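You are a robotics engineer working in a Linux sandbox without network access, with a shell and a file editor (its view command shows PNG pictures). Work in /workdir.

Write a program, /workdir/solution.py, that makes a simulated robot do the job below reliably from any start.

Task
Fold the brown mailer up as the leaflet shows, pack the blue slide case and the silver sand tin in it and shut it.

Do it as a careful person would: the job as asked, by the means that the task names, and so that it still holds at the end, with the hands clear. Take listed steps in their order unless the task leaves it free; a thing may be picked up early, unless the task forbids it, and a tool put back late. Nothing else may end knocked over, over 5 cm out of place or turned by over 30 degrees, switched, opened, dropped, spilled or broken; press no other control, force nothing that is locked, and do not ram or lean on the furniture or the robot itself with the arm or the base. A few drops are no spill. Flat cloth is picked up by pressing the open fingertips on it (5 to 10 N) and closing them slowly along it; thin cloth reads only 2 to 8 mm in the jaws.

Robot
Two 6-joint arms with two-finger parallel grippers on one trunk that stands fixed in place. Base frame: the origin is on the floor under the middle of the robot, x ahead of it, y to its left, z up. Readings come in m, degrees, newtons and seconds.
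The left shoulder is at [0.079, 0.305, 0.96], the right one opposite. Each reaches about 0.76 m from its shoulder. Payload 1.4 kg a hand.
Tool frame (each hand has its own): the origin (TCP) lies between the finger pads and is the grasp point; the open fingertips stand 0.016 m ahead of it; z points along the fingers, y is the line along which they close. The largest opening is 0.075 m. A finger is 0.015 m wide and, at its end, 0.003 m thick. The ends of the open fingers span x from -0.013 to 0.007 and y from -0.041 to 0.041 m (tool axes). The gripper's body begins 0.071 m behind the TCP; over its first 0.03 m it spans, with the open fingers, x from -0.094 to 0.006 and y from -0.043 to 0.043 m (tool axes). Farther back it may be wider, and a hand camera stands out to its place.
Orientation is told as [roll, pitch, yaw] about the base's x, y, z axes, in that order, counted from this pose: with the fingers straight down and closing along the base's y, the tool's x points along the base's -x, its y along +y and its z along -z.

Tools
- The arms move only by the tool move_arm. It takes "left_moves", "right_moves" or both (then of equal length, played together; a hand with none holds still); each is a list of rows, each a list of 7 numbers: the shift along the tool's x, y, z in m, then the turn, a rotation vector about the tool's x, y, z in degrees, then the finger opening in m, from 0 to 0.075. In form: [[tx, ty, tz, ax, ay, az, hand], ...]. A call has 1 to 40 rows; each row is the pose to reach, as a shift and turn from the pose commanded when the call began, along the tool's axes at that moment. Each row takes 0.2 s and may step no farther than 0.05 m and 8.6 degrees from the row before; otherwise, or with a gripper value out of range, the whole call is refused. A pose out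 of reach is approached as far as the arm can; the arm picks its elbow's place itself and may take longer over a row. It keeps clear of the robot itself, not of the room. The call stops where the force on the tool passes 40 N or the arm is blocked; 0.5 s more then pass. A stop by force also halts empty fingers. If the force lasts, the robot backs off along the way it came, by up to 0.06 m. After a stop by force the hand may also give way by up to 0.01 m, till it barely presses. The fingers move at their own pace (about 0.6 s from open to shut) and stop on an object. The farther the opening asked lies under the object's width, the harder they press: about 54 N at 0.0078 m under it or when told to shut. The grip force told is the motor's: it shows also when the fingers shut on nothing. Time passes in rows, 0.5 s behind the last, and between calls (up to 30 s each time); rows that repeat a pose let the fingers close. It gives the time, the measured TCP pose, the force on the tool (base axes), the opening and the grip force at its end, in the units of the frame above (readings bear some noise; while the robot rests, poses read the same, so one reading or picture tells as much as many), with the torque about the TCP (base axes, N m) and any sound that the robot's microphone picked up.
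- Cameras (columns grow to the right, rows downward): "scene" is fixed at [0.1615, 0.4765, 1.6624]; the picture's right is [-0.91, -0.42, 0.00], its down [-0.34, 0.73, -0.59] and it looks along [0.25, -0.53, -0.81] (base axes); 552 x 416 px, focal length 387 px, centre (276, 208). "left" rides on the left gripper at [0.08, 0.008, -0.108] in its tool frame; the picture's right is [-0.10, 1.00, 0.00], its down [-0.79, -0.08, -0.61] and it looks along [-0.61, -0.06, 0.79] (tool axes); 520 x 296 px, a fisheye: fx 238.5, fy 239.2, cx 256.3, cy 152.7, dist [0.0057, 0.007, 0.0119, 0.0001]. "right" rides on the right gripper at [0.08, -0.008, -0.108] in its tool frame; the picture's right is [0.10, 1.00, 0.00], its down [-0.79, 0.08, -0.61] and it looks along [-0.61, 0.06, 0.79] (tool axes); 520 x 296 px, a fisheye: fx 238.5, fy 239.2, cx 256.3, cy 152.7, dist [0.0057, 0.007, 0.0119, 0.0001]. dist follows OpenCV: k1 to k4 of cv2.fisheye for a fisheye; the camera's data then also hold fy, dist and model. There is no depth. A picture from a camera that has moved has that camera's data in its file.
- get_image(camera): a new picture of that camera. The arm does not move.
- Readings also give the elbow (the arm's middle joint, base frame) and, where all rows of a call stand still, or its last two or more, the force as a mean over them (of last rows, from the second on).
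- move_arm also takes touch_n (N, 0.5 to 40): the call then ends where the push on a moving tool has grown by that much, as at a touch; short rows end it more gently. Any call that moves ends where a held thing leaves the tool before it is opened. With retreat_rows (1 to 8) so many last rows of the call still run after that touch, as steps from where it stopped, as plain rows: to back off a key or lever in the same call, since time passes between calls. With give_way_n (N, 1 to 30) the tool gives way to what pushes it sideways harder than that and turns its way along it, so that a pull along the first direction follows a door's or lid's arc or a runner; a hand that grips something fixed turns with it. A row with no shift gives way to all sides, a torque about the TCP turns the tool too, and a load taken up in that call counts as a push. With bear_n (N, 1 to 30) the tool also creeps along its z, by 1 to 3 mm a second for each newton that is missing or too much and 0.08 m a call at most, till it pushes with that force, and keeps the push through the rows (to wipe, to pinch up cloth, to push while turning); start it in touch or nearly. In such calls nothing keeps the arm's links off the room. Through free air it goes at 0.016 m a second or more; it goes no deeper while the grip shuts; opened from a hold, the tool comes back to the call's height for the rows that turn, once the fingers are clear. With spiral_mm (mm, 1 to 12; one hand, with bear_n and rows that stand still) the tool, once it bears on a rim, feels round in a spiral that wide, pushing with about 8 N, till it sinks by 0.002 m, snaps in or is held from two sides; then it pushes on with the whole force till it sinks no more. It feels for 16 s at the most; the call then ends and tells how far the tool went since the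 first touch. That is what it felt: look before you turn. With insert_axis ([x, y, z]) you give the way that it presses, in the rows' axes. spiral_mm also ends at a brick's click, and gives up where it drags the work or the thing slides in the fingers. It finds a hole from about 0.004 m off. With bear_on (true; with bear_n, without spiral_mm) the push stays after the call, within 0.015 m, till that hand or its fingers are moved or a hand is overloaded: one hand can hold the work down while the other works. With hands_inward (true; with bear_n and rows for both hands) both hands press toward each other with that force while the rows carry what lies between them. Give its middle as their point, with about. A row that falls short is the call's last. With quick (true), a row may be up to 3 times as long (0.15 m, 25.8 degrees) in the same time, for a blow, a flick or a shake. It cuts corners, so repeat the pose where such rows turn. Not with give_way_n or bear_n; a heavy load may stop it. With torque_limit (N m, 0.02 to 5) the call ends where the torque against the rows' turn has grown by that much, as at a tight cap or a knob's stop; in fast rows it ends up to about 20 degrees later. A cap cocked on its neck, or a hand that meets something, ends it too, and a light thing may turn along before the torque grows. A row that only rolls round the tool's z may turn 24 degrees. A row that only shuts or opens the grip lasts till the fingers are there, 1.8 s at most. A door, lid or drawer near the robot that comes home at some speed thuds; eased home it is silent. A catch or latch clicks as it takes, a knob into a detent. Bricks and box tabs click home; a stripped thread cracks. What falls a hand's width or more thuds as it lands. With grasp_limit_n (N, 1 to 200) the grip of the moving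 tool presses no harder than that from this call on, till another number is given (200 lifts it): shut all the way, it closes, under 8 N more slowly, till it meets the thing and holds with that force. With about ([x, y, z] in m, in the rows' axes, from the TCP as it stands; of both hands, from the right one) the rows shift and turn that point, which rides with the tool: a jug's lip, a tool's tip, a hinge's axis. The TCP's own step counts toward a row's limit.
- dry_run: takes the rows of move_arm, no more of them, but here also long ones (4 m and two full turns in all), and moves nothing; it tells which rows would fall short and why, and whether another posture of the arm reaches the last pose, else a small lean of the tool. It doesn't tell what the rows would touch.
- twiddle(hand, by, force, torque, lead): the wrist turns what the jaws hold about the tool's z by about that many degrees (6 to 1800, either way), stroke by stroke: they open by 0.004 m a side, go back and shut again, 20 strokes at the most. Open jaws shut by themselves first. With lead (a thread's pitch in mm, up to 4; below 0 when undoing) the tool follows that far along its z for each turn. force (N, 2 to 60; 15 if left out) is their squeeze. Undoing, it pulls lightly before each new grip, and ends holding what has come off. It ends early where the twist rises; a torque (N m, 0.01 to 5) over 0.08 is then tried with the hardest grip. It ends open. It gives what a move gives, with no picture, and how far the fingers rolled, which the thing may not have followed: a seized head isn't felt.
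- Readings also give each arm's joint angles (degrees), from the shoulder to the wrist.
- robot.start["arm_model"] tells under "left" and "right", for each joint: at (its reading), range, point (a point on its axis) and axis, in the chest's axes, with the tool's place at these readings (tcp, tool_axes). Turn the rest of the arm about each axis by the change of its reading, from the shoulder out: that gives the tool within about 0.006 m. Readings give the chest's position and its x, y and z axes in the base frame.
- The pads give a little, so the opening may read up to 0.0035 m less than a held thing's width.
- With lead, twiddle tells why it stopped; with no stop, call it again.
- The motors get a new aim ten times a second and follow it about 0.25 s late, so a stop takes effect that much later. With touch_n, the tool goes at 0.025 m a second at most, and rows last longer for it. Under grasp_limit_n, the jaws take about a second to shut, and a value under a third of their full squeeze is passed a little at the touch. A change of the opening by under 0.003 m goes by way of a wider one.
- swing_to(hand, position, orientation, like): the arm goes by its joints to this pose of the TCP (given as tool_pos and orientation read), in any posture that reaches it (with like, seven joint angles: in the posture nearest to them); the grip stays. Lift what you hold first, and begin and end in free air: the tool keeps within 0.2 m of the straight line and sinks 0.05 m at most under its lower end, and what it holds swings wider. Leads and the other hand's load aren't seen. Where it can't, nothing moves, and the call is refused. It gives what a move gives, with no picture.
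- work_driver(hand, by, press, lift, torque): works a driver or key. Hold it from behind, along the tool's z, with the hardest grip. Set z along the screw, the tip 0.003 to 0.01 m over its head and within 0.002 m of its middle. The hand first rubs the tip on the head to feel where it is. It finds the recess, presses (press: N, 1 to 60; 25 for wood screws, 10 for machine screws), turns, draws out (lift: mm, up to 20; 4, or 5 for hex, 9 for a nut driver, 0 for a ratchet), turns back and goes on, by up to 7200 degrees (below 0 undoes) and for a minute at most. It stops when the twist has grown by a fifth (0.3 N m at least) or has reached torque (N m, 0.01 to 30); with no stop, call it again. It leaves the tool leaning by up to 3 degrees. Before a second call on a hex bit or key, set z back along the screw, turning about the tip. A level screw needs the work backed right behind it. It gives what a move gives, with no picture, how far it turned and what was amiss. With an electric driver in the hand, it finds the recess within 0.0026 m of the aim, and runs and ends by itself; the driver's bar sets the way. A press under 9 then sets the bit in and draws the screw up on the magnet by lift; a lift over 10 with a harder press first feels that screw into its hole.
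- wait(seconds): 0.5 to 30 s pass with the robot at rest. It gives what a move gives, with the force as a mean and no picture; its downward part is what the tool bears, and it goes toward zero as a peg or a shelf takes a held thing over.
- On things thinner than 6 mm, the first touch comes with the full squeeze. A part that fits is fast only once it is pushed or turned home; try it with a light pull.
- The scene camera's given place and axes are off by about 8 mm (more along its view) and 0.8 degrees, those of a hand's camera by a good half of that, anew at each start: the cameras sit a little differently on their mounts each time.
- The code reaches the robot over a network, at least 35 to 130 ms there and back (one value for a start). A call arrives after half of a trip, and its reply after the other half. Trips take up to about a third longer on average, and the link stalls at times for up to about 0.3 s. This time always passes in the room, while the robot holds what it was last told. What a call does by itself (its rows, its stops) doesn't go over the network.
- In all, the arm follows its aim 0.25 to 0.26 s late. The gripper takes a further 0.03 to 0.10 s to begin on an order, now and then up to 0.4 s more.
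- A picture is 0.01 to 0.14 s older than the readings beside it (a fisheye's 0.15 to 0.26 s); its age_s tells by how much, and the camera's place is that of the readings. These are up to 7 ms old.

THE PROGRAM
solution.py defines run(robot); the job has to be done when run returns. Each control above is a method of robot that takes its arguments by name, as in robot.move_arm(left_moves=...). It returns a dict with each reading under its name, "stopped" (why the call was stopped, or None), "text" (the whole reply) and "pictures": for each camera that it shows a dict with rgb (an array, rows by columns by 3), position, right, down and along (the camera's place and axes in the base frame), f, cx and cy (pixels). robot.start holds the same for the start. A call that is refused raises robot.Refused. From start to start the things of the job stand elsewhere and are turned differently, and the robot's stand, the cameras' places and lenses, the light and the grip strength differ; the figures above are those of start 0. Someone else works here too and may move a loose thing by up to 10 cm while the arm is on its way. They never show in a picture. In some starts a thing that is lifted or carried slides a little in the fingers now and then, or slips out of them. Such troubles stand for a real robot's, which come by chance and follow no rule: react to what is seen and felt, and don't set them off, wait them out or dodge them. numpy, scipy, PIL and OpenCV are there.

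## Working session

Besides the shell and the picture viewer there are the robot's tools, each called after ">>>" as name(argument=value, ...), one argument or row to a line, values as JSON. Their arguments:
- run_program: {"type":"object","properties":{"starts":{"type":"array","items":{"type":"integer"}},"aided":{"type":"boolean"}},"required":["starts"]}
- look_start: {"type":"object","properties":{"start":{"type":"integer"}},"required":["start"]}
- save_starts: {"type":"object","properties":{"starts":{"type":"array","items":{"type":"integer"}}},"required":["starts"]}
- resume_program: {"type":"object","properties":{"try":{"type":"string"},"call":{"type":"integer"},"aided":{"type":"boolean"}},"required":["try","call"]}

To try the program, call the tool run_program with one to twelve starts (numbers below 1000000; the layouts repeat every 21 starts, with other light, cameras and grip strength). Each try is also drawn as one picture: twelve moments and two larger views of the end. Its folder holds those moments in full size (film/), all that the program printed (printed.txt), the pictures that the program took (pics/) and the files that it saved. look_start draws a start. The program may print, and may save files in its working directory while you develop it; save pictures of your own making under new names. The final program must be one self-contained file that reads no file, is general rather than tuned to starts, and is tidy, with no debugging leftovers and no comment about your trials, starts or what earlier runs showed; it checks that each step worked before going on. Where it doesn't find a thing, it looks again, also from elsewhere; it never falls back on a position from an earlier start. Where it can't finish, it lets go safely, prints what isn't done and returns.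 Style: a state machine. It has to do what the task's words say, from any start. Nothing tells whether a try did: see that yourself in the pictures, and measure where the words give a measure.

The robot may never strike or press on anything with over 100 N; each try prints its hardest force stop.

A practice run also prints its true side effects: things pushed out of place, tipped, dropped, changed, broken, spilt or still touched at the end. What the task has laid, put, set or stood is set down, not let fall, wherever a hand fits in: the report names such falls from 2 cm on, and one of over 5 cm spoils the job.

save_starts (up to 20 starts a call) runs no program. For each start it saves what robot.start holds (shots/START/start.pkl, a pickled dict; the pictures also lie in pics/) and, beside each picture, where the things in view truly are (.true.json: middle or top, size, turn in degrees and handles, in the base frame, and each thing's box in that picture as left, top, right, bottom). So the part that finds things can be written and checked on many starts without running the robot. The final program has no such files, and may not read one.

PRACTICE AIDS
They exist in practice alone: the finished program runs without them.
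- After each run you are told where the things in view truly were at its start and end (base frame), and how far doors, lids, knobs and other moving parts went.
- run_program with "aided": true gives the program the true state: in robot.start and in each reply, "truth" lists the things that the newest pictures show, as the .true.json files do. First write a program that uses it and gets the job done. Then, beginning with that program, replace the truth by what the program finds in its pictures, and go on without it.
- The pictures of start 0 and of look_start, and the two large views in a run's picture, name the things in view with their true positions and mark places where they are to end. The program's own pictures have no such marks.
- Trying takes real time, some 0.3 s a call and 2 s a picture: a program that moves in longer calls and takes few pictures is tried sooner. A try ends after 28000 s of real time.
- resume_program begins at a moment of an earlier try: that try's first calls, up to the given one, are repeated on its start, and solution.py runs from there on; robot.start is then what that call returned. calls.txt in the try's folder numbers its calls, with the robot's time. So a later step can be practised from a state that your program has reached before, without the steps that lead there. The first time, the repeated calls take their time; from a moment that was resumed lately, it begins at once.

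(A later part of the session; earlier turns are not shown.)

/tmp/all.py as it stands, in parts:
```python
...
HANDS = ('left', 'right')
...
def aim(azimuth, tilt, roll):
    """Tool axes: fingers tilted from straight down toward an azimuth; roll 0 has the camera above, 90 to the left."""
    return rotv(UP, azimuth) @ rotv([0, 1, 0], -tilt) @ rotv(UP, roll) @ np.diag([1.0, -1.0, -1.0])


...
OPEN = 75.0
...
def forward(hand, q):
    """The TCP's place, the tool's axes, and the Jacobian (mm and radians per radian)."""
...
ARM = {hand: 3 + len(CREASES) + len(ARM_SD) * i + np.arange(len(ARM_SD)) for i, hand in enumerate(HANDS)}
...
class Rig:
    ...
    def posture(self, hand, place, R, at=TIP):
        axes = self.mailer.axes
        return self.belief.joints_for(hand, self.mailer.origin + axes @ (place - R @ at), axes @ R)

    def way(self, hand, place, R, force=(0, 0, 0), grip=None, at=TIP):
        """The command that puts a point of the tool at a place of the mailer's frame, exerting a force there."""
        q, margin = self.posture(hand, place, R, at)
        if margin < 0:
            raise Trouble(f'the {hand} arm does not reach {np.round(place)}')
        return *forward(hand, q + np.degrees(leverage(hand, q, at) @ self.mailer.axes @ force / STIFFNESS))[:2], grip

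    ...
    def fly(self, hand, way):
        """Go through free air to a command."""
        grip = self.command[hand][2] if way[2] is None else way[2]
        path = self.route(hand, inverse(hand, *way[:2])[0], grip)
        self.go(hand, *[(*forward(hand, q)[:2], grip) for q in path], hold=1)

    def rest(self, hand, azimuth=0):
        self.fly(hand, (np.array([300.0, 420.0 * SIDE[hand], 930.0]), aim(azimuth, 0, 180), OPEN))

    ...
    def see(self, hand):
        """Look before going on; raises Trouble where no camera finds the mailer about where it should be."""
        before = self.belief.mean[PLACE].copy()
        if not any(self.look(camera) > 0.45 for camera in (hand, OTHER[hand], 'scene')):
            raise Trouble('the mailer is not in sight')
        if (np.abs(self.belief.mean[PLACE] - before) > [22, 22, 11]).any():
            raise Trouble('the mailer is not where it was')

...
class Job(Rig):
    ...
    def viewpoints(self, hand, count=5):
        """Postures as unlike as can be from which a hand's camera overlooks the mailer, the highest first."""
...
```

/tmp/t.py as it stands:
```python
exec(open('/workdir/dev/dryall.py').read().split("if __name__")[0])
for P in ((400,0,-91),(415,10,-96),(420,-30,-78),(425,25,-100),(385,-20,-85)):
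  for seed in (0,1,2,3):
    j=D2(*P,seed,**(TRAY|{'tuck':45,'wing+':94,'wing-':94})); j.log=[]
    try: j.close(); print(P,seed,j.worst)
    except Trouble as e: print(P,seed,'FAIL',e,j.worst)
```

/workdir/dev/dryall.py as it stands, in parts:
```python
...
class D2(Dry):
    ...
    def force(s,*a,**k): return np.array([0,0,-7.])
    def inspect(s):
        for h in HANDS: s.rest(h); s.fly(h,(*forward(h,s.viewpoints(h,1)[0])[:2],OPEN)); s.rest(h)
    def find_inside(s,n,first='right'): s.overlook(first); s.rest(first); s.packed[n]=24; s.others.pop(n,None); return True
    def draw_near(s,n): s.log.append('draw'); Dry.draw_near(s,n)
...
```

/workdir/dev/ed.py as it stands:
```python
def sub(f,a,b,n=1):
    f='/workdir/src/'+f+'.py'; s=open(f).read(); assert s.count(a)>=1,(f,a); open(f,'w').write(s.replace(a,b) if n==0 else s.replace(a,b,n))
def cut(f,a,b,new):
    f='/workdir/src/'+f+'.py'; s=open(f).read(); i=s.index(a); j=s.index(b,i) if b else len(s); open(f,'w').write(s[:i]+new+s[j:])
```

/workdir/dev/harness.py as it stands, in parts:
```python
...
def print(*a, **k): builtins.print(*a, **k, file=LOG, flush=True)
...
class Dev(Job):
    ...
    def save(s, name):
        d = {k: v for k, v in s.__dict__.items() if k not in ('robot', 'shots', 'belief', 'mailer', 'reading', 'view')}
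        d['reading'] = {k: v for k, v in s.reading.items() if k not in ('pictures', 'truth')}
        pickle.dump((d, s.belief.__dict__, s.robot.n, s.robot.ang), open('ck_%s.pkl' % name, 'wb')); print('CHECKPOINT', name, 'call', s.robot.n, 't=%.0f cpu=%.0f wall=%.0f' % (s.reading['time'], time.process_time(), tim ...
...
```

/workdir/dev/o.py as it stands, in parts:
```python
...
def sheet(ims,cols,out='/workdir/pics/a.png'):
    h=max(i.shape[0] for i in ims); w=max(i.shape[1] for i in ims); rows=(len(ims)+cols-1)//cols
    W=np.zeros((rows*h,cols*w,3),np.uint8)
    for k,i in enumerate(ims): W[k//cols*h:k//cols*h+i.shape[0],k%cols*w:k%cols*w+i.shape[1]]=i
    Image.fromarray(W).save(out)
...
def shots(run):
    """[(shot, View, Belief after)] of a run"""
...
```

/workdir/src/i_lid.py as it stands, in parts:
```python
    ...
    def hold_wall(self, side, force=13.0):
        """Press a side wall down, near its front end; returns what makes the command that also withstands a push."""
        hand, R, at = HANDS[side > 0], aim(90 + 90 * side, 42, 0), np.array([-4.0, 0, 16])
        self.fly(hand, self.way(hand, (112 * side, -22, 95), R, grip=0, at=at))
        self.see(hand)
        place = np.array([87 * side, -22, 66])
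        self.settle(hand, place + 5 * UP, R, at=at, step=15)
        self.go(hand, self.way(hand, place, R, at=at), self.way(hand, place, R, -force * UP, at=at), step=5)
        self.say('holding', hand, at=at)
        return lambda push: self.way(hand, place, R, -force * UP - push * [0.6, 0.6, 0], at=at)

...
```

```bash
cd /workdir; cat src/g_walls.py src/h_ears.py
```

```text
    # ------------------------------------------------------------ small skills
    def spot(self, name, x, y, z=CARD / 2, **angles):
        """A point of a panel, and the panel's inward normal, with some creases at other angles than the present ones."""
        R, t = fold(self.mailer.angles | angles)[name]
        return R @ [x, y, z] + t, R[:, 2]

    def flat_side(self, hand, place, azimuth, *tilts):
        """The roll with which the fingers' flat side faces an azimuth and the arm is farthest from its limits."""
        return max((90, -90), key=lambda roll: min(self.posture(hand, place, aim(azimuth, tilt, roll))[1] for tilt in tilts))

    def press(self, hand, place, R, force=16.0):
        """Hold the card down with the shut fingertips."""
        place = np.array(place, float)
        self.fly(hand, self.way(hand, place + 45 * UP, R, grip=0))
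        self.see(hand)
        self.go(hand, self.way(hand, place + 8 * UP, R), step=20)
        self.go(hand, self.way(hand, place, R), self.way(hand, place, R, -force * UP), step=6)

    def lift(self, hand, height=50.0):
        place, R = self.pose(hand)
        top = next((place + k * height * UP for k in (1, 0.7, 0.4) if self.posture(hand, place + k * height * UP, R)[1] > 0), place - 30 * R[:, 2])
        self.go(hand, self.way(hand, place + 0.1 * (top - place), R), self.way(hand, top, R), step=20)

    def touch_table(self, hand, place, R, at):
        """Lower a fingertip till the arm lags behind; returns the height at which it stands."""
        for z in np.arange(-2.0, -15, -3):
            self.go(hand, self.way(hand, place + z * UP, R, at=at), step=5)
            height = self.pose(hand, at)[0][2]
            if height - z > 1.8:
                return height
        raise Trouble('the table is not where it was seen')

    def scoop(self, hand, name, edge):
        """Give a flap that lies flat a first bend, bearing harder on its edge each time that it does not come up."""
        for push in (8.0, 9.5, 7.0, 11.0):
            if self.mailer.angles[name] < 9:
                self.flick(hand, name, edge, push)
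        self.require(**{name: 9})

    def flick(self, hand, name, edge, push, upto=42):
        """A fingertip bears against a flap's cut edge and lifts it by friction."""
        _, hinge, out, _ = PANELS[name]
        edge = np.array([*edge, 0.0])
        length, azimuth = (edge - hinge) @ out, np.degrees(np.arctan2(-out[1], -out[0]))
        roll = self.flat_side(hand, edge, azimuth, -4, -20)
        R = aim(azimuth, -4, roll)
        at = np.array([0.0, -2 * np.sign(out @ R[:, 1]), 16.0])
        self.fly(hand, self.way(hand, edge + 10 * out + 40 * UP, R, grip=0, at=at))
        self.see(hand)
        self.go(hand, self.way(hand, edge + 8 * out + 5 * UP, R, at=at), step=20)
        edge[2] = self.touch_table(hand, edge + 8 * out, R, at)
        self.go(hand, *[self.way(hand, edge + gap * out, R, -force * out - 1.5 * UP, at=at) for gap, force in ((8, 0), (0, 1), (0, push))], step=4)
        for _ in range(2):
            slip = (self.pose(hand, at)[0] - edge) @ out
            self.say('edge %.1f' % slip, hand, at=at)
            if slip < -12:
                return self.lift(hand)
            edge += out * slip
            self.go(hand, self.way(hand, edge, R, -push * out - 1.5 * UP, at=at), step=4)
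        ways = []
        for angle in range(3, upto + 1, 3):
            turn = rotv(np.cross(out, UP), angle)
            R = aim(azimuth, -np.clip(angle - 3, 4, 20), roll)
            ways.append(self.way(hand, edge + length * (turn @ out - out), R, turn @ (min(1.2, angle / 12) * UP - push * out), at=at))
        self.go(hand, *ways, step=6)
        self.say('arc', hand, at=at)
        place = self.pose(hand, at)[0]
        self.go(hand, self.way(hand, place + 3 * turn @ out, R, at=at), self.way(hand, place + 25 * out + 10 * UP, R, at=at), step=10)
        self.unsure(2, 1, **{name: (0.5 * upto - 5, 8)})
        self.see(hand)

    def against(self, hand, name, x, y, angle, R):
        """The command that bears against the front or back wall's outer face and holds it at an angle."""
        place, normal = self.spot(name, x, y, -2.0, **{name: angle})
        return self.way(hand, place, R, normal * (50 + 0.9 * angle + 11 * max(angle - 137, 0)) / (abs(y) - 54) - UP * np.clip(angle - 110, 0, 20) / 20)

    # ------------------------------------------------------------ front and back wall
    def sideways(self):
        """The hands at the front wall and at the lid, and the mailer's x toward the robot, while the lid points to one side."""
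        return ('right', 'left', -1) if self.mailer.axes[1, 1] > 0 else ('left', 'right', 1)

    def scoop_tuck(self):
        first, second, near = self.sideways()
        self.guesses = [{'tuck': 0}, {'tuck': 16}]
        self.press(first, (20 * near, 145, 4), aim(90, 50, -90 * near))
        self.scoop(second, 'tuck', (20 * near, 279.5))
        self.lift(first)

    def raise_walls(self):
        """Bend the front and the back wall well past upright, so that they spring back to about upright."""
        self.guesses = [{'front': front, 'back': back} for front, back in ((0, 0), (16, 0), (55, 0), (85, 0), (85, 25), (85, 55), (85, 80))]
        self.raise_front()
        self.raise_back()
        self.guesses = []

    def raise_front(self):
        first, second, near = self.sideways()
        x = 32 * near
        self.fly(first, self.way(first, (x, -150, 70), aim(90, 20, -90 * near)))
        self.press(second, (x, 25, 4), aim(-90, 50, 90 * near))
        self.scoop(first, 'front', (x, -117.3))
        R = aim(90, 52, -90 * near)
        self.fly(first, self.way(first, (x, -135, 20), R))
        self.go(first, self.way(first, (x, -126, 4), R), self.way(first, (x, -108, 4), R), step=10)
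        self.go(first, *[self.against(first, 'front', x, -102, a, aim(90, np.interp(a, [30, 90], [52, 58]), -90 * near)) for a in range(10, 131, 10)], step=12)
        self.go(first, *[self.against(first, 'front', x, -102, a, aim(90, 58, -90 * near)) for a in (140, 148, 156)], step=4)
        self.say('bend', first)
        self.unsure(2, 1, front=(150, 4), **{'front_ear' + k: (-30, 10) for k in '+-'})
        self.lift(second)
        self.say('left', first)
        self.see(second)

    def raise_back(self):
        first, second, near = self.sideways()
        x = 15 * near

        def axes(tilt):
            return aim(-90 - near * np.interp(tilt, [52, 70], [0, 10]), tilt, 90 * near)

        def polar(angle, radius, tilt, push=0.0):
            along = rotv([1, 0, 0], angle) @ [0, 1, 0]
            return self.way(second, [x, 54.1, 1.5] + radius * along, axes(tilt), push * np.cross([1, 0, 0], along))

        self.fly(second, self.way(second, (x, 300, 25), axes(52)))
        self.see(second)
        self.go(second, *[self.way(second, (x, y, z), axes(tilt)) for y, z, tilt in ((290, 7, 54), (260, 8, 56), (230, 17, 66), (197, 29, 75))], step=10)
        self.say('under', second, first)
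        for part in (((20, 143, 76), (30, 143, 76), (40, 142, 74)), ((55, 141, 70), (70, 141, 66)), ((85, 140, 66), (95, 139, 66), (106, 139, 66))):
            self.go(second, *[polar(*p, 1.0) for p in part], step=15)
            self.say('lift', second, first)
        self.go(second, *[polar(*p) for p in ((90, 140, 66), (75, 141, 66), (60, 142, 70), (42, 142, 74), (40, 52, 74))], step=15)
        self.say('back', second, first)
        for part in (((50, 48, 72), (65, 48, 70)), ((80, 48, 66), (95, 48, 60), (110, 48, 60)), ((120, 48, 60),)):
            self.go(second, *[self.against(second, 'back', x, 54 + r, a, axes(tilt)) for a, r, tilt in part], step=15)
            self.say('bend', second, first)
        RA, R = self.pose(first)[1], axes(60)

        def both(*pairs):
            self.move({first: [self.against(first, 'front', 32 * near, -102, a, RA) for a, _ in pairs],
                       second: [self.against(second, 'back', x, 102, a, R) for _, a in pairs]}, step=5)

        both((148, 124), (140, 130), (134, 136), (132, 142))
        self.wait(12)
        self.say('held', second, first)
        both((128, 130), (118, 118), (104, 104))
        self.move({first: [self.way(first, (32 * near, -90, 50), RA)], second: [self.way(second, (x, 90, 50), R)]}, step=8)
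        self.unsure(4, 2, front=(88, 4), back=(80, 4), lid=(0, 3), tuck=(15, 6), **{'front_ear' + k: (-15, 8) for k in '+-'})
        self.move({first: [self.way(first, (32 * near, -170, 80), RA)], second: [self.way(second, (x, 190, 80), R)]}, hold=1)
        self.see(first)
        self.see(second)

    # ------------------------------------------------------------ ears
    def pinch(self, hand, wall, place, R, lead):
        """Grip the front or back wall, coming in by `lead`, and so stand it upright."""
        place, self.holds[hand] = np.array(place, float), (np.array(place, float), R, np.array(lead, float))
        self.fly(hand, self.way(hand, place + lead, R, grip=OPEN))
        self.see(hand)
        self.go(hand, self.way(hand, place + 0.7 * np.array(lead), R, grip=50), self.way(hand, place, R), step=15)
        self.go(hand, self.way(hand, place, R, grip=25), self.way(hand, place, R, grip=12), self.way(hand, place, R, grip=0), hold=3, loose=True)
        if not 0.8 < self.opening(hand) < 5:
            raise Trouble(f'the {wall} wall is not between the fingers')
        self.unsure(2.5, 1, **{wall: (90, 2)})
        return place

    def let_go(self, hand, lead, opening=30):
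        place, R = self.pose(hand)
        self.go(hand, self.way(hand, place, R), self.way(hand, place, R, grip=opening), hold=2, loose=True)
        self.go(hand, self.way(hand, place + lead, R), step=20)

    def carry(self, hand, place, R):
        """Slide the mailer by its gripped front wall toward its work place, lid at the far side, as far as the wrist turns."""
        start, ways = self.mailer, []
        change = np.array([max(400, self.table[0, 0] + 72) - start.x, -start.y, wrap(-90 - start.yaw)])
        for k in np.linspace(0, 1, int(np.abs(change * [1, 1, 3]).max() / 12) + 2):
            last, self.mailer = self.mailer, Mailer(*self.belief.mean[PLACE] + k * change, start.angles)
            if k and self.posture(hand, place, R)[1] < 3:
                self.mailer = last
                break
            ways.append(self.way(hand, place + UP, R))
        self.go(hand, *ways, hold=1)
        self.belief.mean[PLACE] = self.mailer.x, self.mailer.y, self.mailer.yaw
        self.unsure(4, 2)

    def turn_box(self):
        """Grip the front wall from above and turn the mailer so that this wall faces the robot."""
        hand, other, near = self.sideways()
        self.rest(other)
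        R = aim(90 - 90 * near, 0, 0)
        self.carry(hand, self.pinch(hand, 'front', (30 * near, -54.1, 39), R, 65 * UP), R)
        self.say('turned', hand)
        self.let_go(hand, 50 * UP, OPEN)
        self.unsure(4, 1, front=(87, 3), back=(self.mailer.angles['back'] - 2, 5))
        self.see(hand)
        self.rest(hand)

    def hold_front(self, side):
        """The hand of the other side grips the front wall, draws the mailer to its place and presses it down."""
        hand, R = HANDS[side < 0], aim(90 - 90 * side, 32, 180)
        place = self.pinch(hand, 'front', (-38 * side, -54.1, 39), R, 65 * UP)
        self.carry(hand, place, R)
        self.go(hand, self.way(hand, place, R, -6 * UP), step=5)
        self.say('hold', hand)

    def hold_back(self, side):
        """The same hand changes over to the back wall, which it reaches along the ear that is not folded yet."""
        hand, R = HANDS[side < 0], aim(90 - 90 * side, 54, 0)
        self.let_go(hand, 60 * UP)
        self.unsure(2, 1, front=(87, 3))
        place = self.pinch(hand, 'back', (-72 * side, 54.1, 41), R, (-85 * side, 0, 10))
        self.go(hand, self.way(hand, place, R, -6 * UP), step=5)
        self.say('hold', hand)

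    def bear(self, hand, point, normal, R, force, grip=None):
        """The command with which the shut fingertips bear on a surface point, pushing along its normal."""
        x, y, _ = normal @ R
        return self.way(hand, point - normal * (5.5 * abs(x) + 2.8 * abs(y)), R, force, grip)

    def fold_ear(self, side, wall, upto=154):
        hand, name, R = HANDS[side > 0], wall + '_ear' + '-+'[side > 0], aim(90 + 90 * side, 39, 14 * side)
        x, y = side * 124, {'front': -71, 'back': 71}[wall]

        def at(angle, push=1.0):
            point, normal = self.spot(name, x, y, 0, **{name: angle})
            return self.bear(hand, point, normal, R, push * (17 + 0.3 * angle) / 39 * normal, 0)

        first = self.mailer.angles[name] - 20
        start = self.spot(name, x, y, -3, **{name: first})[0]
        self.fly(hand, self.way(hand, start + [35 * side, 0, 12], R, grip=0))
        self.see(hand)
        self.go(hand, self.way(hand, start, R), *[at(a) for a in np.arange(first + 20, upto, 10)], at(upto), step=8, hold=8)
        self.say('swept', hand)
        self.go(hand, *[at(a) for a in (135, 120, 105, 90)], self.way(hand, (135 * side, y * 0.25, 20), R), step=10, hold=1)
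        self.unsure(1.5, 1, **{name: (82, 8), wall: (self.mailer.angles[wall] - 2, 4)})
        self.see(hand)

    # ------------------------------------------------------------ side walls
    def build_side(self, side):
        """Fold both ears of a side in, and roll the side wall over them till its tabs click."""
        holder, k = HANDS[side < 0], '-+'[side > 0]
        chain = [name + k for name in ('outer', 'top', 'inner')]
        self.guesses = [dict(zip(chain, angles)) for angles in ((0, 0, 0), (35, 5, 5), (50, 45, 10), (51, 50, 62), (89, 75, 104))]
        if self.mailer.angles[chain[0]] > 78:
            self.pinch_side(side)
            self.seat(side)
        else:
            self.hold_front(side)
            for wall, upto in itertools.product(('back', 'front'), (154, 160, 164)):
                if self.mailer.angles[chain[0]] < 20 and self.mailer.angles[wall + '_ear' + k] < 74:
                    self.fold_ear(side, wall, upto)
            self.require(**{'back_ear' + k: 68, 'front_ear' + k: 68})
            if not self.locked:
                self.hold_back(side)
            self.fold_side(side)
            self.seat(side)
            self.let_go(holder, self.holds[holder][2], 50)
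        self.guesses = []
        for hand in HANDS:
            self.rest(hand)

    def fold_side(self, side):
        holder, hand, k = HANDS[side < 0], HANDS[side > 0], '-+'[side > 0]
        held, held_axes, _ = self.holds[holder]

        def tipped(angle, press):
            turn, pivot = rotv([0, -side, 0], angle), np.array([-88.3 * side, 0, 0])
            return self.way(holder, pivot + turn @ (held - pivot), turn @ held_axes, -press * UP)

        def tips(upper, tilt, opening):
            """The command that has the upper fingertip at a place (outward, up) of the side wall's section."""
            x, z = np.array(upper) + opening / 2 * np.array([np.cos(np.radians(tilt)), -np.sin(np.radians(tilt))])
            return self.way(hand, np.array([side * x, -6, z]), aim(90 + 90 * side, tilt, 90 * side) @ rotv([0, 1, 0], -np.interp(tilt, [30, 60], [30, 22])), grip=opening)

        def arc(angle, radius):
            return 88.3 + radius * np.cos(np.radians(angle)), 1.5 + radius * np.sin(np.radians(angle))

        self.clicks, raised = 0, self.mailer.angles['outer' + k]
        if self.mailer.angles['top' + k] > 25:
            self.fly(hand, tips((125, 125), 55, 70))
            self.see(hand)
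            self.go(hand, tips((112, 108), 55, 70), tips((75, 108), 55, 70), step=8)
        else:
            self.fly(hand, tips((250, 20), 54, 0))
            self.see(hand)
            self.go(holder, tipped(0, 2), tipped(7 * (raised < 8), 2), step=2, turn=1, hold=1)
            self.say('tipped', holder)
            self.go(hand, tips((235, 11), 54, 0), tips((203, 11), 54, 0), step=10)
            self.go(holder, tipped(0, 2), tipped(0, 7), step=2, turn=1)
            self.say('under', hand, holder)
            rise = ((15, 115, 60, 0), (30, 116, 66, 0), (45, 116, 68, 0), (60, 116, 68, 0), (72, 116, 66, 30), (85, 116, 64, 70))
            self.go(hand, *[tips(arc(angle, radius), tilt, opening) for angle, radius, tilt, opening in rise], step=12)
            self.say('up', hand, holder)
            self.go(hand, tips((78, 117), 66, 70), step=6, turn=4)
        over = (((56, 109), 60, 70), ((39, 92), 42, 70), ((30, 68), 29, 70), ((35, 39), 12, 57), ((46, 25), 3, 45), ((56, 17), 0, 35), ((62, 13), 0, 29))
        self.go(hand, *[tips(*stop) for stop in over], step=6, turn=4, loose=True)
        self.say('over', hand)
        self.go(hand, tips((76, 13), 0, 15), tips((85, 13), 0, 0), hold=4, loose=True)
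        self.say('pinch', hand, holder)

    def pinch_side(self, side):
        """Grip a side wall again that stands but has not locked."""
        hand, R = HANDS[side > 0], aim(90 + 90 * side, 0, 90 * side) @ rotv([0, 1, 0], -30)
        self.fly(hand, self.way(hand, (80 * side, -25, 90), R, grip=OPEN))
        self.see(hand)
        self.go(hand, *[self.way(hand, (x * side, -6, z), R, grip=opening) for x, z, opening in ((80, 60, 45), (76, 15, 45), (85, 15, 0))], step=6, hold=4, loose=True)

    def seat(self, side):
        """Rock the fingers round the gripped side wall, so that they hold it only lightly and its tabs sink; then press it home."""
        hand, k = HANDS[side > 0], '-+'[side > 0]
        place, R = self.pose(hand)
        if not 6.5 < self.opening(hand) < 12:
            raise Trouble('a side wall is not between the fingers')

        def rocked(lean, z, force=0):
            return self.way(hand, np.array([place[0] + 0.45 * lean * side, place[1], z]), rotv([0, -side, 0], lean) @ R, -force * UP, 13)

        for _ in range(3):
            self.go(hand, rocked(9, 22), rocked(9, 22), *[rocked(lean, 4 + 2 * lean, lean - 3) for lean in np.arange(8.5, 3.4, -0.5)], turn=3, loose=True)
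            self.say('slid', hand)
            if self.clicks >= 2:
                break
            self.go(hand, rocked(4, 22), step=5, loose=True)
        self.let_go(hand, (0, -25, 75), 34)
        self.say('free', hand)
        self.unsure(2, 1, **{name + k: (90, 4) for name in ('outer', 'top', 'inner', 'front_ear', 'back_ear')})
        if self.clicks < 2:
            self.recognise([self.picture(hand)], self.guesses[-2:])
            self.require(**{'outer' + k: 78})
        self.go(hand, self.way(hand, (81.5 * side, 0, 84), R, grip=0), self.way(hand, (81.5 * side, 0, 72), R), step=10)
        for force in (8, 13):
            self.go(hand, self.way(hand, (81.5 * side, 0, 68), R, -force * UP), step=5, hold=1)
            self.say('press', hand)
            if self.clicks >= 2:
                break
        self.lift(hand)
        if self.clicks < 2:
            raise Trouble('the tabs of a side wall do not click into their slots')
        self.locked.add(side)
        self.guesses = []
        self.unsure(1, 0.5, **{name + k: (90, 2) for name in ('outer', 'top', 'inner')})
        self.see(hand)
```

```bash
cd /workdir; cat > /tmp/e.py <<'E'
exec(open('/workdir/dev/ed.py').read())
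sub('i_lid',"""        hand, R, at = HANDS[side > 0], aim(90 + 90 * side, 42, 0), np.array([-4.0, 0, 16])
        self.fly(hand, self.way(hand, (112 * side, -22, 95), R, grip=0, at=at))
        self.see(hand)
        place = np.array([87 * side, -22, 66])
""","""        hand, place, at = HANDS[side > 0], np.array([87 * side, -22, 66]), np.array([-4.0, 0, 16])
        R = max((aim(90 + 90 * side + turn, 42, 0) for turn in (0, -10, 10, -20, 20)), key=lambda R: min(self.posture(hand, place, R)[1], 12))
        self.fly(hand, self.way(hand, place + [25 * side, 0, 29], R, grip=0, at=at))
        self.see(hand)
""")
s=open('dev/dryall.py').read()
s=s.replace("""    def inspect(s):
        for h in HANDS: s.rest(h); s.fly(h,(*forward(h,s.viewpoints(h,1)[0])[:2],OPEN)); s.rest(h)
""","")
open('dev/dryall.py','w').write(s)
E
python3 /tmp/e.py; python3 /tmp/t.py; grep -n "" runs/058_start0/log.txt | sed -n '1,400p' | grep -E "edge|arc|TROUBLE|CHECK" | cut -c1-170 | head -60
```

```text
(400, 0, -91) 0 (15, 'left', array([ 11.,  33., 124.,  19.,  63., 103.]), array([-83., -22.,  69.]))
(400, 0, -91) 1 (15, 'left', array([ 12.,  21., 117.,  33.,  47., 103.]), array([-83., -22., 139.]))
(400, 0, -91) 2 (15, 'left', array([ 12.,  34., 124.,  22.,  61., 103.]), array([-83., -22.,  69.]))
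(400, 0, -91) 3 (15, 'left', array([  6.,  39., 117.,  24.,  62., 103.]), array([-83., -22.,  69.]))
(415, 10, -96) 0 (17, 'right', array([ 32.,  48.,  43.,  58.,  62., -46.]), array([-45.,  89., 219.]))
(415, 10, -96) 1 (23, 'left', array([-23.,   9., 106.,  65.,  90., -23.]), array([-408., -160.,  169.]))
(415, 10, -96) 2 (7, 'left', array([ 18.,  31.,  94.,  46.,  50., 111.]), array([-19.,  28., 182.]))
(415, 10, -96) 3 (6, 'left', array([ 12.,  37.,  85.,  49.,  51., 112.]), array([-19.,  28., 182.]))
(420, -30, -78) 0 FAIL the right arm does not reach [-40.  90. 215.] (17, 'left', array([ 16.,  35., 115.,  23.,  49., 101.]), array([-84., -23.,  74.]))
(420, -30, -78) 1 (3, 'right', array([ 38.,  61.,  44.,  85.,  47., -63.]), array([-45.,  -1., 142.]))
(420, -30, -78) 2 FAIL the right arm does not reach [-40.  -3. 138.] (6, 'right', array([ 32.,  42.,  35.,  82.,  58., -65.]), array([-33.,  56., 280.]))
(420, -30, -78) 3 FAIL the right arm does not reach [-40.  90. 215.] (17, 'left', array([ 11.,  41., 107.,  29.,  47., 101.]), array([-83., -23.,  74.]))
(425, 25, -100) 0 (8, 'left', array([ 16.,  31.,  92.,  45.,  52., 110.]), array([-19.,  27., 182.]))
(425, 25, -100) 1 (8, 'left', array([ 16.,  31.,  89.,  47.,  50., 110.]), array([-19.,  27., 182.]))
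(425, 25, -100) 2 (9, 'left', array([ 16.,  32.,  92.,  49.,  49., 109.]), array([-19.,  27., 182.]))
(425, 25, -100) 3 (6, 'right', array([ 32.,  54.,  31.,  58.,  66., -44.]), array([-45.,  89., 219.]))
(385, -20, -85) 0 (14, 'left', array([ 15.,  30., 125.,  16.,  49., 104.]), array([-83., -23.,  74.]))
(385, -20, -85) 1 (14, 'left', array([ 16.,  30., 123.,  18.,  47., 104.]), array([-83., -23.,  74.]))
(385, -20, -85) 2 (15, 'left', array([ 16.,  33., 126.,  21.,  61., 103.]), array([-83., -23.,  69.]))
(385, -20, -85) 3 (8, 'right', array([ 18.,  25.,  97.,  40.,  53., 110.]), array([ 19.,  28., 182.]))
11:CHECKPOINT 27lay_out call 27 t=62 cpu=6 wall=95
16:35 TROUBLE the robot stopped: stopped in row 11 (left hand): the held thing left the tool; the commanded pose is now the measured one | box err -3 6 -0.2 
18:CHECKPOINT 47lay_out call 47 t=110 cpu=8 wall=158
29:68 TROUBLE the robot stopped: stopped in row 3 (right hand): the force on the tool passed its limit at 40 N (the readings are from after the stop); the commanded pose 
43:CHECKPOINT 82lay_out call 82 t=185 cpu=11 wall=276
75:CHECKPOINT 101lay_out call 101 t=212 cpu=12 wall=342
97:CHECKPOINT 115lay_out call 115 t=228 cpu=12 wall=380
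117:CHECKPOINT 128lay_out call 128 t=241 cpu=13 wall=409
139:CHECKPOINT 143scoop_tuck call 143 t=262 cpu=13 wall=446
149:152 edge -5.1 R[ 26.2 274.4   0.3] F[-0.7 -7.  -1.8] w0.0 | box err -6 2 -0.0 
151:153 edge -1.4 R[ 26.3 272.9   0.2] F[-0.8 -8.  -1.6] w0.0 | box err -6 3 -0.0 
154:155 arc R[ 26.4 257.5  36.6] F[-1.3 -7.7 -2.4] w0.0 | box err -6 4 -0.0 tuck=41
158:CHECKPOINT 158raise_walls call 158 t=286 cpu=14 wall=496
169:168 edge -28.3 L[ 24.9 -89.   13.9] F[ 0.7  3.  -8.1] w0.0 | box err -6 3 0.2 
176:174 edge -34.2 L[ 23.  -83.1  11.7] F[ 0.5  3.1 -6.6] w0.0 | box err -6 3 0.2 
183:180 edge -23.1 L[ 26.1 -94.2  10.7] F[ 0.7  2.7 -6.7] w0.0 | box err -6 3 0.2 
190:186 edge -40.4 L[ 22.9 -76.9  13.9] F[ 0.8  3.6 -7.5] w0.0 | box err -6 3 0.2 
192:187 TROUBLE the crease "front" stands at only -0 degrees | box err -6 3 0.2 
204:CHECKPOINT 199raise_walls call 199 t=366 cpu=20 wall=621
215:209 edge -27.0 L[ 24.2 -90.3  13.3] F[ 0.6  3.2 -7.9] w0.0 | box err -6 2 0.0 
222:215 edge -34.8 L[ 22.9 -82.5  12.7] F[ 0.6  3.  -6.8] w0.0 | box err -6 2 0.0 
229:221 edge -21.7 L[ 25.6 -95.6   9.5] F[ 0.8  3.  -7.3] w0.0 | box err -6 2 0.0 
236:227 edge -40.6 L[ 21.5 -76.7  14.2] F[ 0.7  3.6 -7.7] w0.0 | box err -6 2 0.0 
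238:228 TROUBLE the crease "front" stands at only 0 degrees | box err -6 2 0.0 
250:CHECKPOINT 240raise_walls call 240 t=451 cpu=28 wall=745
261:250 edge -27.3 L[ 24.4 -90.   12.1] F[ 0.6  3.  -7.1] w0.1 | box err -6 2 0.0 
268:256 edge -33.5 L[ 23.5 -83.8  11.8] F[ 0.7  3.3 -7.2] w0.1 | box err -6 2 0.0 
275:262 edge -21.7 L[ 25.5 -95.6  10. ] F[ 0.8  3.  -6.8] w0.1 | box err -6 2 0.0 
282:268 edge -39.7 L[ 21.2 -77.6  12.3] F[ 0.5  3.4 -6.6] w0.1 | box err -6 2 0.0 
284:269 TROUBLE the crease "front" stands at only 1 degrees | box err -6 2 0.0 
296:CHECKPOINT 281raise_walls call 281 t=542 cpu=36 wall=887
300:CHECKPOINT work call 283 t=550 cpu=36 wall=894
```

```bash
cd /workdir; sed -n '139,192p' runs/058_start0/log.txt | cut -c1-200; for k in 1 7 12 4 9; do echo $k; grep -E " edge | arc " runs/058_start$k/log.txt | cut -c1-120; done; grep -E "get_image|move_arm" runs/058_start0/calls.txt | sed -n '160,170p' | cut -c1-300
```

```text
CHECKPOINT 143scoop_tuck call 143 t=262 cpu=13 wall=446
   SOUND 144 ['stops so far: 1, the hardest at 40 N']
145 look left 0.77 box err -6 2 -0.1 
   SOUND 146 ['stops so far: 1, the hardest at 40 N']
   SOUND 147 ['stops so far: 1, the hardest at 40 N']
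   SOUND 148 ['stops so far: 1, the hardest at 40 N']
149 look right 0.93 box err -6 2 -0.0 
   SOUND 150 ['stops so far: 1, the hardest at 40 N']
   SOUND 151 ['stops so far: 1, the hardest at 40 N']
   SOUND 152 ['stops so far: 1, the hardest at 40 N']
152 edge -5.1 R[ 26.2 274.4   0.3] F[-0.7 -7.  -1.8] w0.0 | box err -6 2 -0.0 
   SOUND 153 ['stops so far: 1, the hardest at 40 N']
153 edge -1.4 R[ 26.3 272.9   0.2] F[-0.8 -8.  -1.6] w0.0 | box err -6 3 -0.0 
   SOUND 154 ['stops so far: 1, the hardest at 40 N']
   SOUND 155 ['stops so far: 1, the hardest at 40 N']
155 arc R[ 26.4 257.5  36.6] F[-1.3 -7.7 -2.4] w0.0 | box err -6 4 -0.0 tuck=41
   SOUND 156 ['stops so far: 1, the hardest at 40 N']
157 look right 0.99 box err -5 3 0.1 tuck=16(+2~3)
   SOUND 158 ['stops so far: 1, the hardest at 40 N']
CHECKPOINT 158raise_walls call 158 t=286 cpu=14 wall=496
   SOUND 159 ['stops so far: 1, the hardest at 40 N']
   SOUND 160 ['stops so far: 1, the hardest at 40 N']
161 look right 0.92 box err -6 4 0.1 
   SOUND 162 ['stops so far: 1, the hardest at 40 N']
   SOUND 163 ['stops so far: 1, the hardest at 40 N']
   SOUND 164 ['stops so far: 1, the hardest at 40 N']
165 look left 0.86 box err -6 3 0.2 
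   SOUND 166 ['stops so far: 1, the hardest at 40 N']
   SOUND 167 ['stops so far: 1, the hardest at 40 N']
   SOUND 168 ['stops so far: 1, the hardest at 40 N']
168 edge -28.3 L[ 24.9 -89.   13.9] F[ 0.7  3.  -8.1] w0.0 | box err -6 3 0.2 
   SOUND 169 ['stops so far: 1, the hardest at 40 N']
   SOUND 170 ['stops so far: 1, the hardest at 40 N']
171 look left 0.87 box err -6 3 0.2 
   SOUND 172 ['stops so far: 1, the hardest at 40 N']
   SOUND 173 ['stops so far: 1, the hardest at 40 N']
   SOUND 174 ['stops so far: 1, the hardest at 40 N']
174 edge -34.2 L[ 23.  -83.1  11.7] F[ 0.5  3.1 -6.6] w0.0 | box err -6 3 0.2 
   SOUND 175 ['stops so far: 1, the hardest at 40 N']
   SOUND 176 ['stops so far: 1, the hardest at 40 N']
177 look left 0.84 box err -6 3 0.2 
   SOUND 178 ['stops so far: 1, the hardest at 40 N']
   SOUND 179 ['stops so far: 1, the hardest at 40 N']
   SOUND 180 ['stops so far: 1, the hardest at 40 N']
180 edge -23.1 L[ 26.1 -94.2  10.7] F[ 0.7  2.7 -6.7] w0.0 | box err -6 3 0.2 
   SOUND 181 ['stops so far: 1, the hardest at 40 N']
   SOUND 182 ['stops so far: 1, the hardest at 40 N']
183 look left 0.86 box err -6 3 0.2 
   SOUND 184 ['stops so far: 1, the hardest at 40 N']
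   SOUND 185 ['stops so far: 1, the hardest at 40 N']
   SOUND 186 ['stops so far: 1, the hardest at 40 N']
186 edge -40.4 L[ 22.9 -76.9  13.9] F[ 0.8  3.6 -7.5] w0.0 | box err -6 3 0.2 
   SOUND 187 ['stops so far: 1, the hardest at 40 N']
187 TROUBLE the crease "front" stands at only -0 degrees | box err -6 3 0.2 
1
119 edge -4.7 R[ 19.  274.8   1.6] F[ 0.  -7.1 -2.5] w0.0 | box err -4 -0 0.5 
120 edge -0.6 R[ 19.1 274.3   2. ] F[ 0.2 -8.1 -3.1] w0.0 | box err -4 -0 0.5 
122 arc R[ 19.  261.   37.7] F[-0.2 -8.2 -1.3] w0.0 | box err -4 -0 0.5 tuck=40
135 edge -4.0 L[  32.4 -113.3    1.3] F[-0.1  7.2 -2.4] w0.0 | box err -3 -1 0.4 
136 edge -0.3 L[  32.6 -113.     1.1] F[ 0.   8.  -2.1] w0.0 | box err -3 -1 0.4 
138 arc L[ 32.6 -98.7  40.7] F[-0.1  7.9 -2. ] w0.0 | box err -3 -2 0.4 front=38
7
135 edge -4.3 R[ 19.7 275.2   0.4] F[ 0.1 -7.3 -1.7] w0.0 | box err -6 -12 0.8 
136 edge -0.2 R[ 19.7 275.    0.3] F[ 0.1 -8.1 -1.6] w0.0 | box err -6 -12 0.8 
138 arc R[ 19.6 261.3  37. ] F[-0.  -7.8 -2.3] w0.0 | box err -6 -12 0.8 tuck=41
151 edge -3.6 L[  32.2 -113.7    1.3] F[-0.   7.5 -2.1] w0.0 | box err -5 -11 0.9 
152 edge -0.4 L[  32.4 -113.4    1.2] F[ 0.1  8.2 -2. ] w0.0 | box err -5 -11 0.9 
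154 arc L[ 32.6 -99.3  40.9] F[-0.2  7.8 -2.3] w0.0 | box err -5 -12 0.9 front=39
12
92 edge -4.5 R[ 19.9 275.    0.8] F[-0.  -7.2 -2. ] w0.1 | box err -2 6 -0.3 
93 edge -0.4 R[ 19.8 274.7   0.8] F[ 0.  -8.1 -2.1] w0.1 | box err -2 6 -0.3 
95 arc R[ 20.  260.2  38.1] F[-0.2 -7.4 -3.2] w0.1 | box err -2 6 -0.3 tuck=42
108 edge -4.0 L[  33.3 -113.3    3. ] F[ 0.   7.3 -2.5] w0.0 | box err -1 6 -0.3 
109 edge -0.2 L[  33.2 -113.1    3.2] F[ 0.   7.9 -2.8] w0.0 | box err -1 6 -0.3 
111 arc L[ 33.6 -97.9  42.6] F[-0.6  7.6 -2.4] w0.0 | box err -1 5 -0.3 front=39
4
185 edge -3.7 L[-32.6 275.8   2.3] F[ 2.3 -7.2 -0.9] w0.0 | box err 4 1 0.7 
186 edge -0.5 L[-32.4 275.3   2.6] F[ 2.1 -7.9 -1.2] w0.0 | box err 4 1 0.7 
188 arc L[-32.3 263.6  36.4] F[ 3.5 -9.   1.1] w0.0 | box err 4 1 0.7 tuck=37
201 edge -4.1 R[ -34.3 -113.2    0.6] F[ 0.6  7.2 -1.9] w0.0 | box err 3 1 0.5 
202 edge -0.7 R[ -34.5 -112.5    0.3] F[ 0.4  8.  -1.8] w0.0 | box err 3 1 0.5 
204 arc R[ -34.2 -100.4   36.5] F[0.8 9.  1.7] w0.0 | box err 3 1 0.5 front=35
9
160 292.7 s move_arm
161 292.8 s get_image
162 293.8 s move_arm
163 296.6 s move_arm
164 298.4 s move_arm
165 298.4 s get_image
166 299.5 s move_arm
167 300.4 s move_arm
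168 304.0 s move_arm
169 305.6 s move_arm
170 306.7 s move_arm
```

```bash
cd /workdir; ls runs/058_start0/ runs/058_start0/pics | tr '\n' ' '; cat > /tmp/t.py <<'E'
exec(open('/workdir/dev/o.py').read())
S=shots('058_start0')
ims=[]
for s,v,b in S:
    if s['n'] in (161,165,171,177):
        print(s['n'],s['cam'],np.round(v.joints), b.mean[ARM['left']][:9]); ims.append(v.rgb)
sheet(ims,2)
E
python3 /tmp/t.py
```

```text
runs/058_start0/: calls.txt ck_101lay_out.pkl ck_115lay_out.pkl ck_128lay_out.pkl ck_143scoop_tuck.pkl ck_158raise_walls.pkl ck_199raise_walls.pkl ck_240raise_walls.pkl ck_27lay_out.pkl ck_281raise_walls.pkl ck_47lay_out.pkl ck_82lay_out.pkl ck_work.pkl film film.png log.txt pics printed.txt shots.pkl solution.py  runs/058_start0/pics: 000_left.json 000_left.png 000_right.json 000_right.png 000_scene.json 000_scene.png 005_scene.json 005_scene.png 008_left.json 008_left.png 010_left.json 010_left.png 013_left.json 013_left.png 015_left.json 015_left.png 018_left.json 018_left.png 023_right.json 023_right.png 025_right.json 025_right.png 028_right.json 028_right.png 031_right.json 031_right.png 033_right.json 033_right.png 038_left.json 038_left.png 040_left.json 040_left.png 056_left.json 056_left.png 060_right.json 060_right.png 064_left.json 064_left.png 066_left.json 066_left.png 069_left.json 069_left.png 082_left.json 082_left.png 085_right.json 085_right.png 099_left.json 099_left.png 103_right.json 103_right.png 107_left.json 107_left.png 109_right.json 109_right.png 125_left.json 125_left.png 126_right.json 126_right.png 128_left.json 128_left.png 130_right.json 130_right.png 140_left.json 140_left.png 141_right.json 141_right.png 144_left.json 144_left.png 146_right.json 146_right.png 154_left.json 154_left.png 155_right.json 155_right.png 158_left.json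 158_left.png 160_right.json 160_right.png 168_left.json 168_left.png 169_right.json 169_right.png 174_left.json 174_left.png 179_right.json 179_right.png 187_right.json 187_right.png 192_right.json 192_right.png 196_left.json 196_left.png 203_left.json 203_left.png 209_left.json 209_left.png 216_left.json 216_left.png 229_left.json 229_left.png 233_right.json 233_right.png 237_right.json 237_right.png 242_left.json 242_left.png 248_left.json 248_left.png 254_left.json 254_left.png 261_left.json 261_left.png 274_left.json 274_left.png 277_right.json 277_right.png 282_right.json 282_right.png 286_left.json 286_left.png 293_left.json 293_left.png 299_left.json 299_left.png 305_left.json 305_left.png 318_left.json 318_left.png 322_right.json 322_right.png 161 right [26. 50. 91. 21. 43. 28.] [ 0.1  0.9  0.3 -0.4  0.2  2.1  4.2  0.2  0.8]
165 left [19. 38. 95. 50. 95. 22.] [ 0.1  1.   0.2 -0.4  0.2  2.1  4.5  0.1  0.2]
171 left [19. 38. 96. 50. 95. 22.] [ 0.1  1.   0.2 -0.4  0.2  2.1  4.5  0.1  0.1]
177 left [19. 38. 95. 50. 95. 22.] [ 0.1  1.   0.2 -0.4  0.2  2.1  4.5  0.1  0.1]
```

View /workdir/pics/a.png

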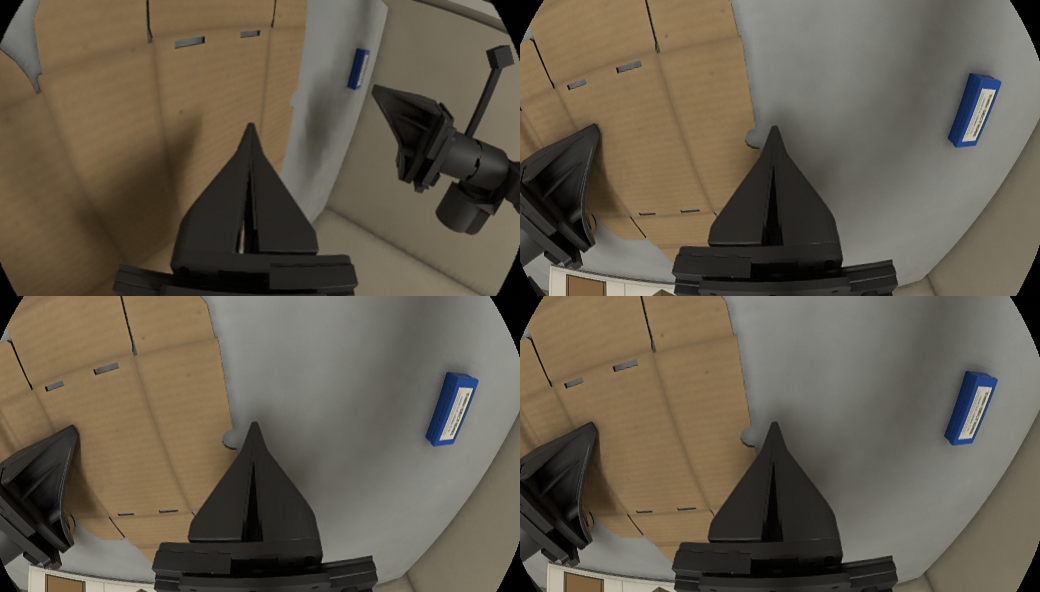

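```bash
cd /workdir; ls runs/058_start0/film; python3 -c "
from PIL import Image
import glob
fs=sorted(glob.glob('/workdir/runs/058_start0/film/*.png'))
print(Image.open(fs[0]).size)
ims=[Image.open(f).convert('RGB') for f in fs[6:10]]
w,h=ims[0].size
W=Image.new('RGB',(2*w,2*h))
for i,m in enumerate(ims): W.paste(m,(i%2*w,i//2*h))
W.thumbnail((1400,1400)); W.save('/workdir/pics/a.png')"; grep -v SOUND runs/058_start0/log.txt | sed -n '1,45p' | cut -c1-200
```

```text
00_0s.png
01_26s.png
02_55s.png
03_80s.png
04_110s.png
05_141s.png
06_185s.png
07_230s.png
08_289s.png
09_361s.png
10_451s.png
11_550s.png
(640, 400)
7 look left 0.93 box err 5 1 -0.9 
9 look left 0.89 box err 6 1 -0.9 
11 look left 0.90 box err 5 1 -0.9 
13 look left 0.84 box err 6 1 -0.9 
15 look left 0.89 box err 6 1 -0.8 
18 look right 0.95 box err 1 5 -0.3 
20 look right 0.89 box err -3 6 -0.3 
22 look right 0.94 box err -3 6 -0.3 
24 look right 0.86 box err -3 6 -0.2 
26 look right 0.93 box err -3 6 -0.2 
CHECKPOINT 27lay_out call 27 t=62 cpu=6 wall=95
29 look left 0.94 box err -3 6 -0.2 
31 look left 0.65 box err -3 6 -0.2 
34 took L[-315.1 -156.4    2.7] F[-0.1 -0.1 -0.2] w36.4 | box err -3 6 -0.2 
35 TROUBLE the robot stopped: stopped in row 11 (left hand): the held thing left the tool; the commanded pose is now the measured one | box err -3 6 -0.2 
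lay_out: the robot stopped: stopped in row 11 (left hand): the held thing left the tool; the commanded pose is now the measured one
CHECKPOINT 47lay_out call 47 t=110 cpu=8 wall=158
49 look left 0.94 box err -2 5 -0.2 
51 look left 0.93 box err -2 5 -0.2 
53 look left 0.97 box err -2 5 -0.2 
55 took L[-328.9 -205.9    2.2] F[-0.2 -0.1  1.5] w36.5 | box err -2 5 -0.2 
56 carried L[-427.  -421.9   18. ] F[-0.1  0.   1.8] w36.5 | box err -2 5 -0.2 
59 down L[-427.4 -423.8    2.5] F[-0.   0.1  0.9] w36.5 | box err -2 5 -0.2 
64 look left 0.93 box err -2 6 -0.2 
66 look right 0.91 box err -2 6 -0.1 
67 pressed L[-38.7 -60.7   1.3] F[-0.2  0.4 -9. ] w0.0 R[ 39.6 113.2   2.9] F[ -0.3   0.5 -10. ] w0.1 | box err -2 6 -0.1 
68 TROUBLE the robot stopped: stopped in row 3 (right hand): the force on the tool passed its limit at 40 N (the readings are from after the stop); the commanded pose is now the measured one | box err
lay_out: the robot stopped: stopped in row 3 (right hand): the force on the tool passed its limit at 40 N (the readings are from after the stop); the commanded pose is now the measured one
CHECKPOINT 82lay_out call 82 t=185 cpu=11 wall=276
84 look left 0.92 box err -2 6 0.0 
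86 look right 0.93 box err -2 6 0.1 
87 pressed L[-41.2 -42.8  -0.2] F[ 1.   1.7 -9.9] w0.1 R[ 40.2 131.4   1. ] F[ -0.8   1.9 -12.1] w0.0 | box err -2 6 0.1 
88 drag [-1.2, -7.9, 13.9] [1.9, -6.3, 19.5] L[-58.6 -53.2  -1.4] F[-3.9 -2.7 -8.2] w0.1 R[ 33.2 118.4   0.2] F[-1.3 -4.7 -8. ] w0.0 | box err 7 13 1.1 
89 drag [-2.7, -5.1, 17.0] [3.6, -6.9, 13.0] L[-90.1 -73.9  -1.1] F[-3.2 -2.  -9.1] w0.1 R[19.7 91.7  1.5] F[ 0.2 -5.8 -5.5] w0.0 | box err 29 34 5.1 
90 drag [-0.8, -5.9, 15.8] [4.5, -7.1, 15.6] L[-118.8  -92.9   -0.4] F[ -2.9  -1.6 -10. ] w0.1 R[ 8.6 60.5  2.4] F[ 0.2 -5.3 -5.8] w0.0 | box err 49 57 10.1 
91 drag [-1.5, -7.5, 15.7] [4.3, -7.2, 13.3] L[-146.6 -111.    -0.4] F[ -2.5  -1.8 -10. ] w0.1 R[-0.7 25.1  2.8] F[-0.8 -4.7 -8.4] w0.0 | box err 68 80 15.1 
92 drag [2.5, -4.8, 11.4] [3.9, -5.3, 11.4] L[-180.9 -125.5    1.6] F[-0.6 -1.9 -9.5] w0.1 R[-12.1 -10.5   3.6] F[ -1.9  -4.  -11. ] w0.0 | box err 82 105 18.1 
93 drag [1.6, -5.4, 13.0] [3.8, -6.1, 10.4] L[-208.1 -149.2    0.7] F[ -0.4  -0.4 -11.1] w0.1 R[-26.7 -49.8   4.3] F[ -2.4  -3.1 -12.7] w0.0 | box err 99 135 21.1 
94 drag [1.2, -4.7, 10.9] [3.8, -4.1, 10.0] L[-230.2 -167.9    1.5] F[ -1.3   0.8 -13.3] w0.1 R[-40.8 -91.8   5.1] F[ -3.5  -1.7 -16.1] w0.0 | box err 119 165 28.1 
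95 drag [2.2, -5.8, 10.7] [-0.7, -6.9, 14.2] L[-238.1 -174.6    1.6] F[ -1.3   1.  -13.9] w0.1 R[ -46.3 -106.1    4.8] F[ -3.7  -1.4 -15.9] w0.0 | box err 127 176 29.1 
95 lagging L[-238.1 -174.6    1.6] F[ -1.3   1.  -13.9] w0.1 R[ -46.3 -106.1    4.8] F[ -3.7  -1.4 -15.9] w0.0 | box err 127 176 29.1 
96 lagging L[-235.7 -173.     1.9] F[  0.3   2.7 -14. ] w0.1 R[ -46.2 -105.     4.9] F[ -3.3   0.4 -15.6] w0.0 | box err 127 176 29.1 
97 dragged L[-35.3 -48.4   2.6] F[ -1.9   4.4 -14.1] w0.1 R[ 43.7 134.    5. ] F[ -3.7  -0.7 -15.9] w0.0 | box err -41 -26 -18.0 
100 look left 0.09 box err -42 -26 -17.0 
101 look right 0.93 box err -8 2 0.2 
```

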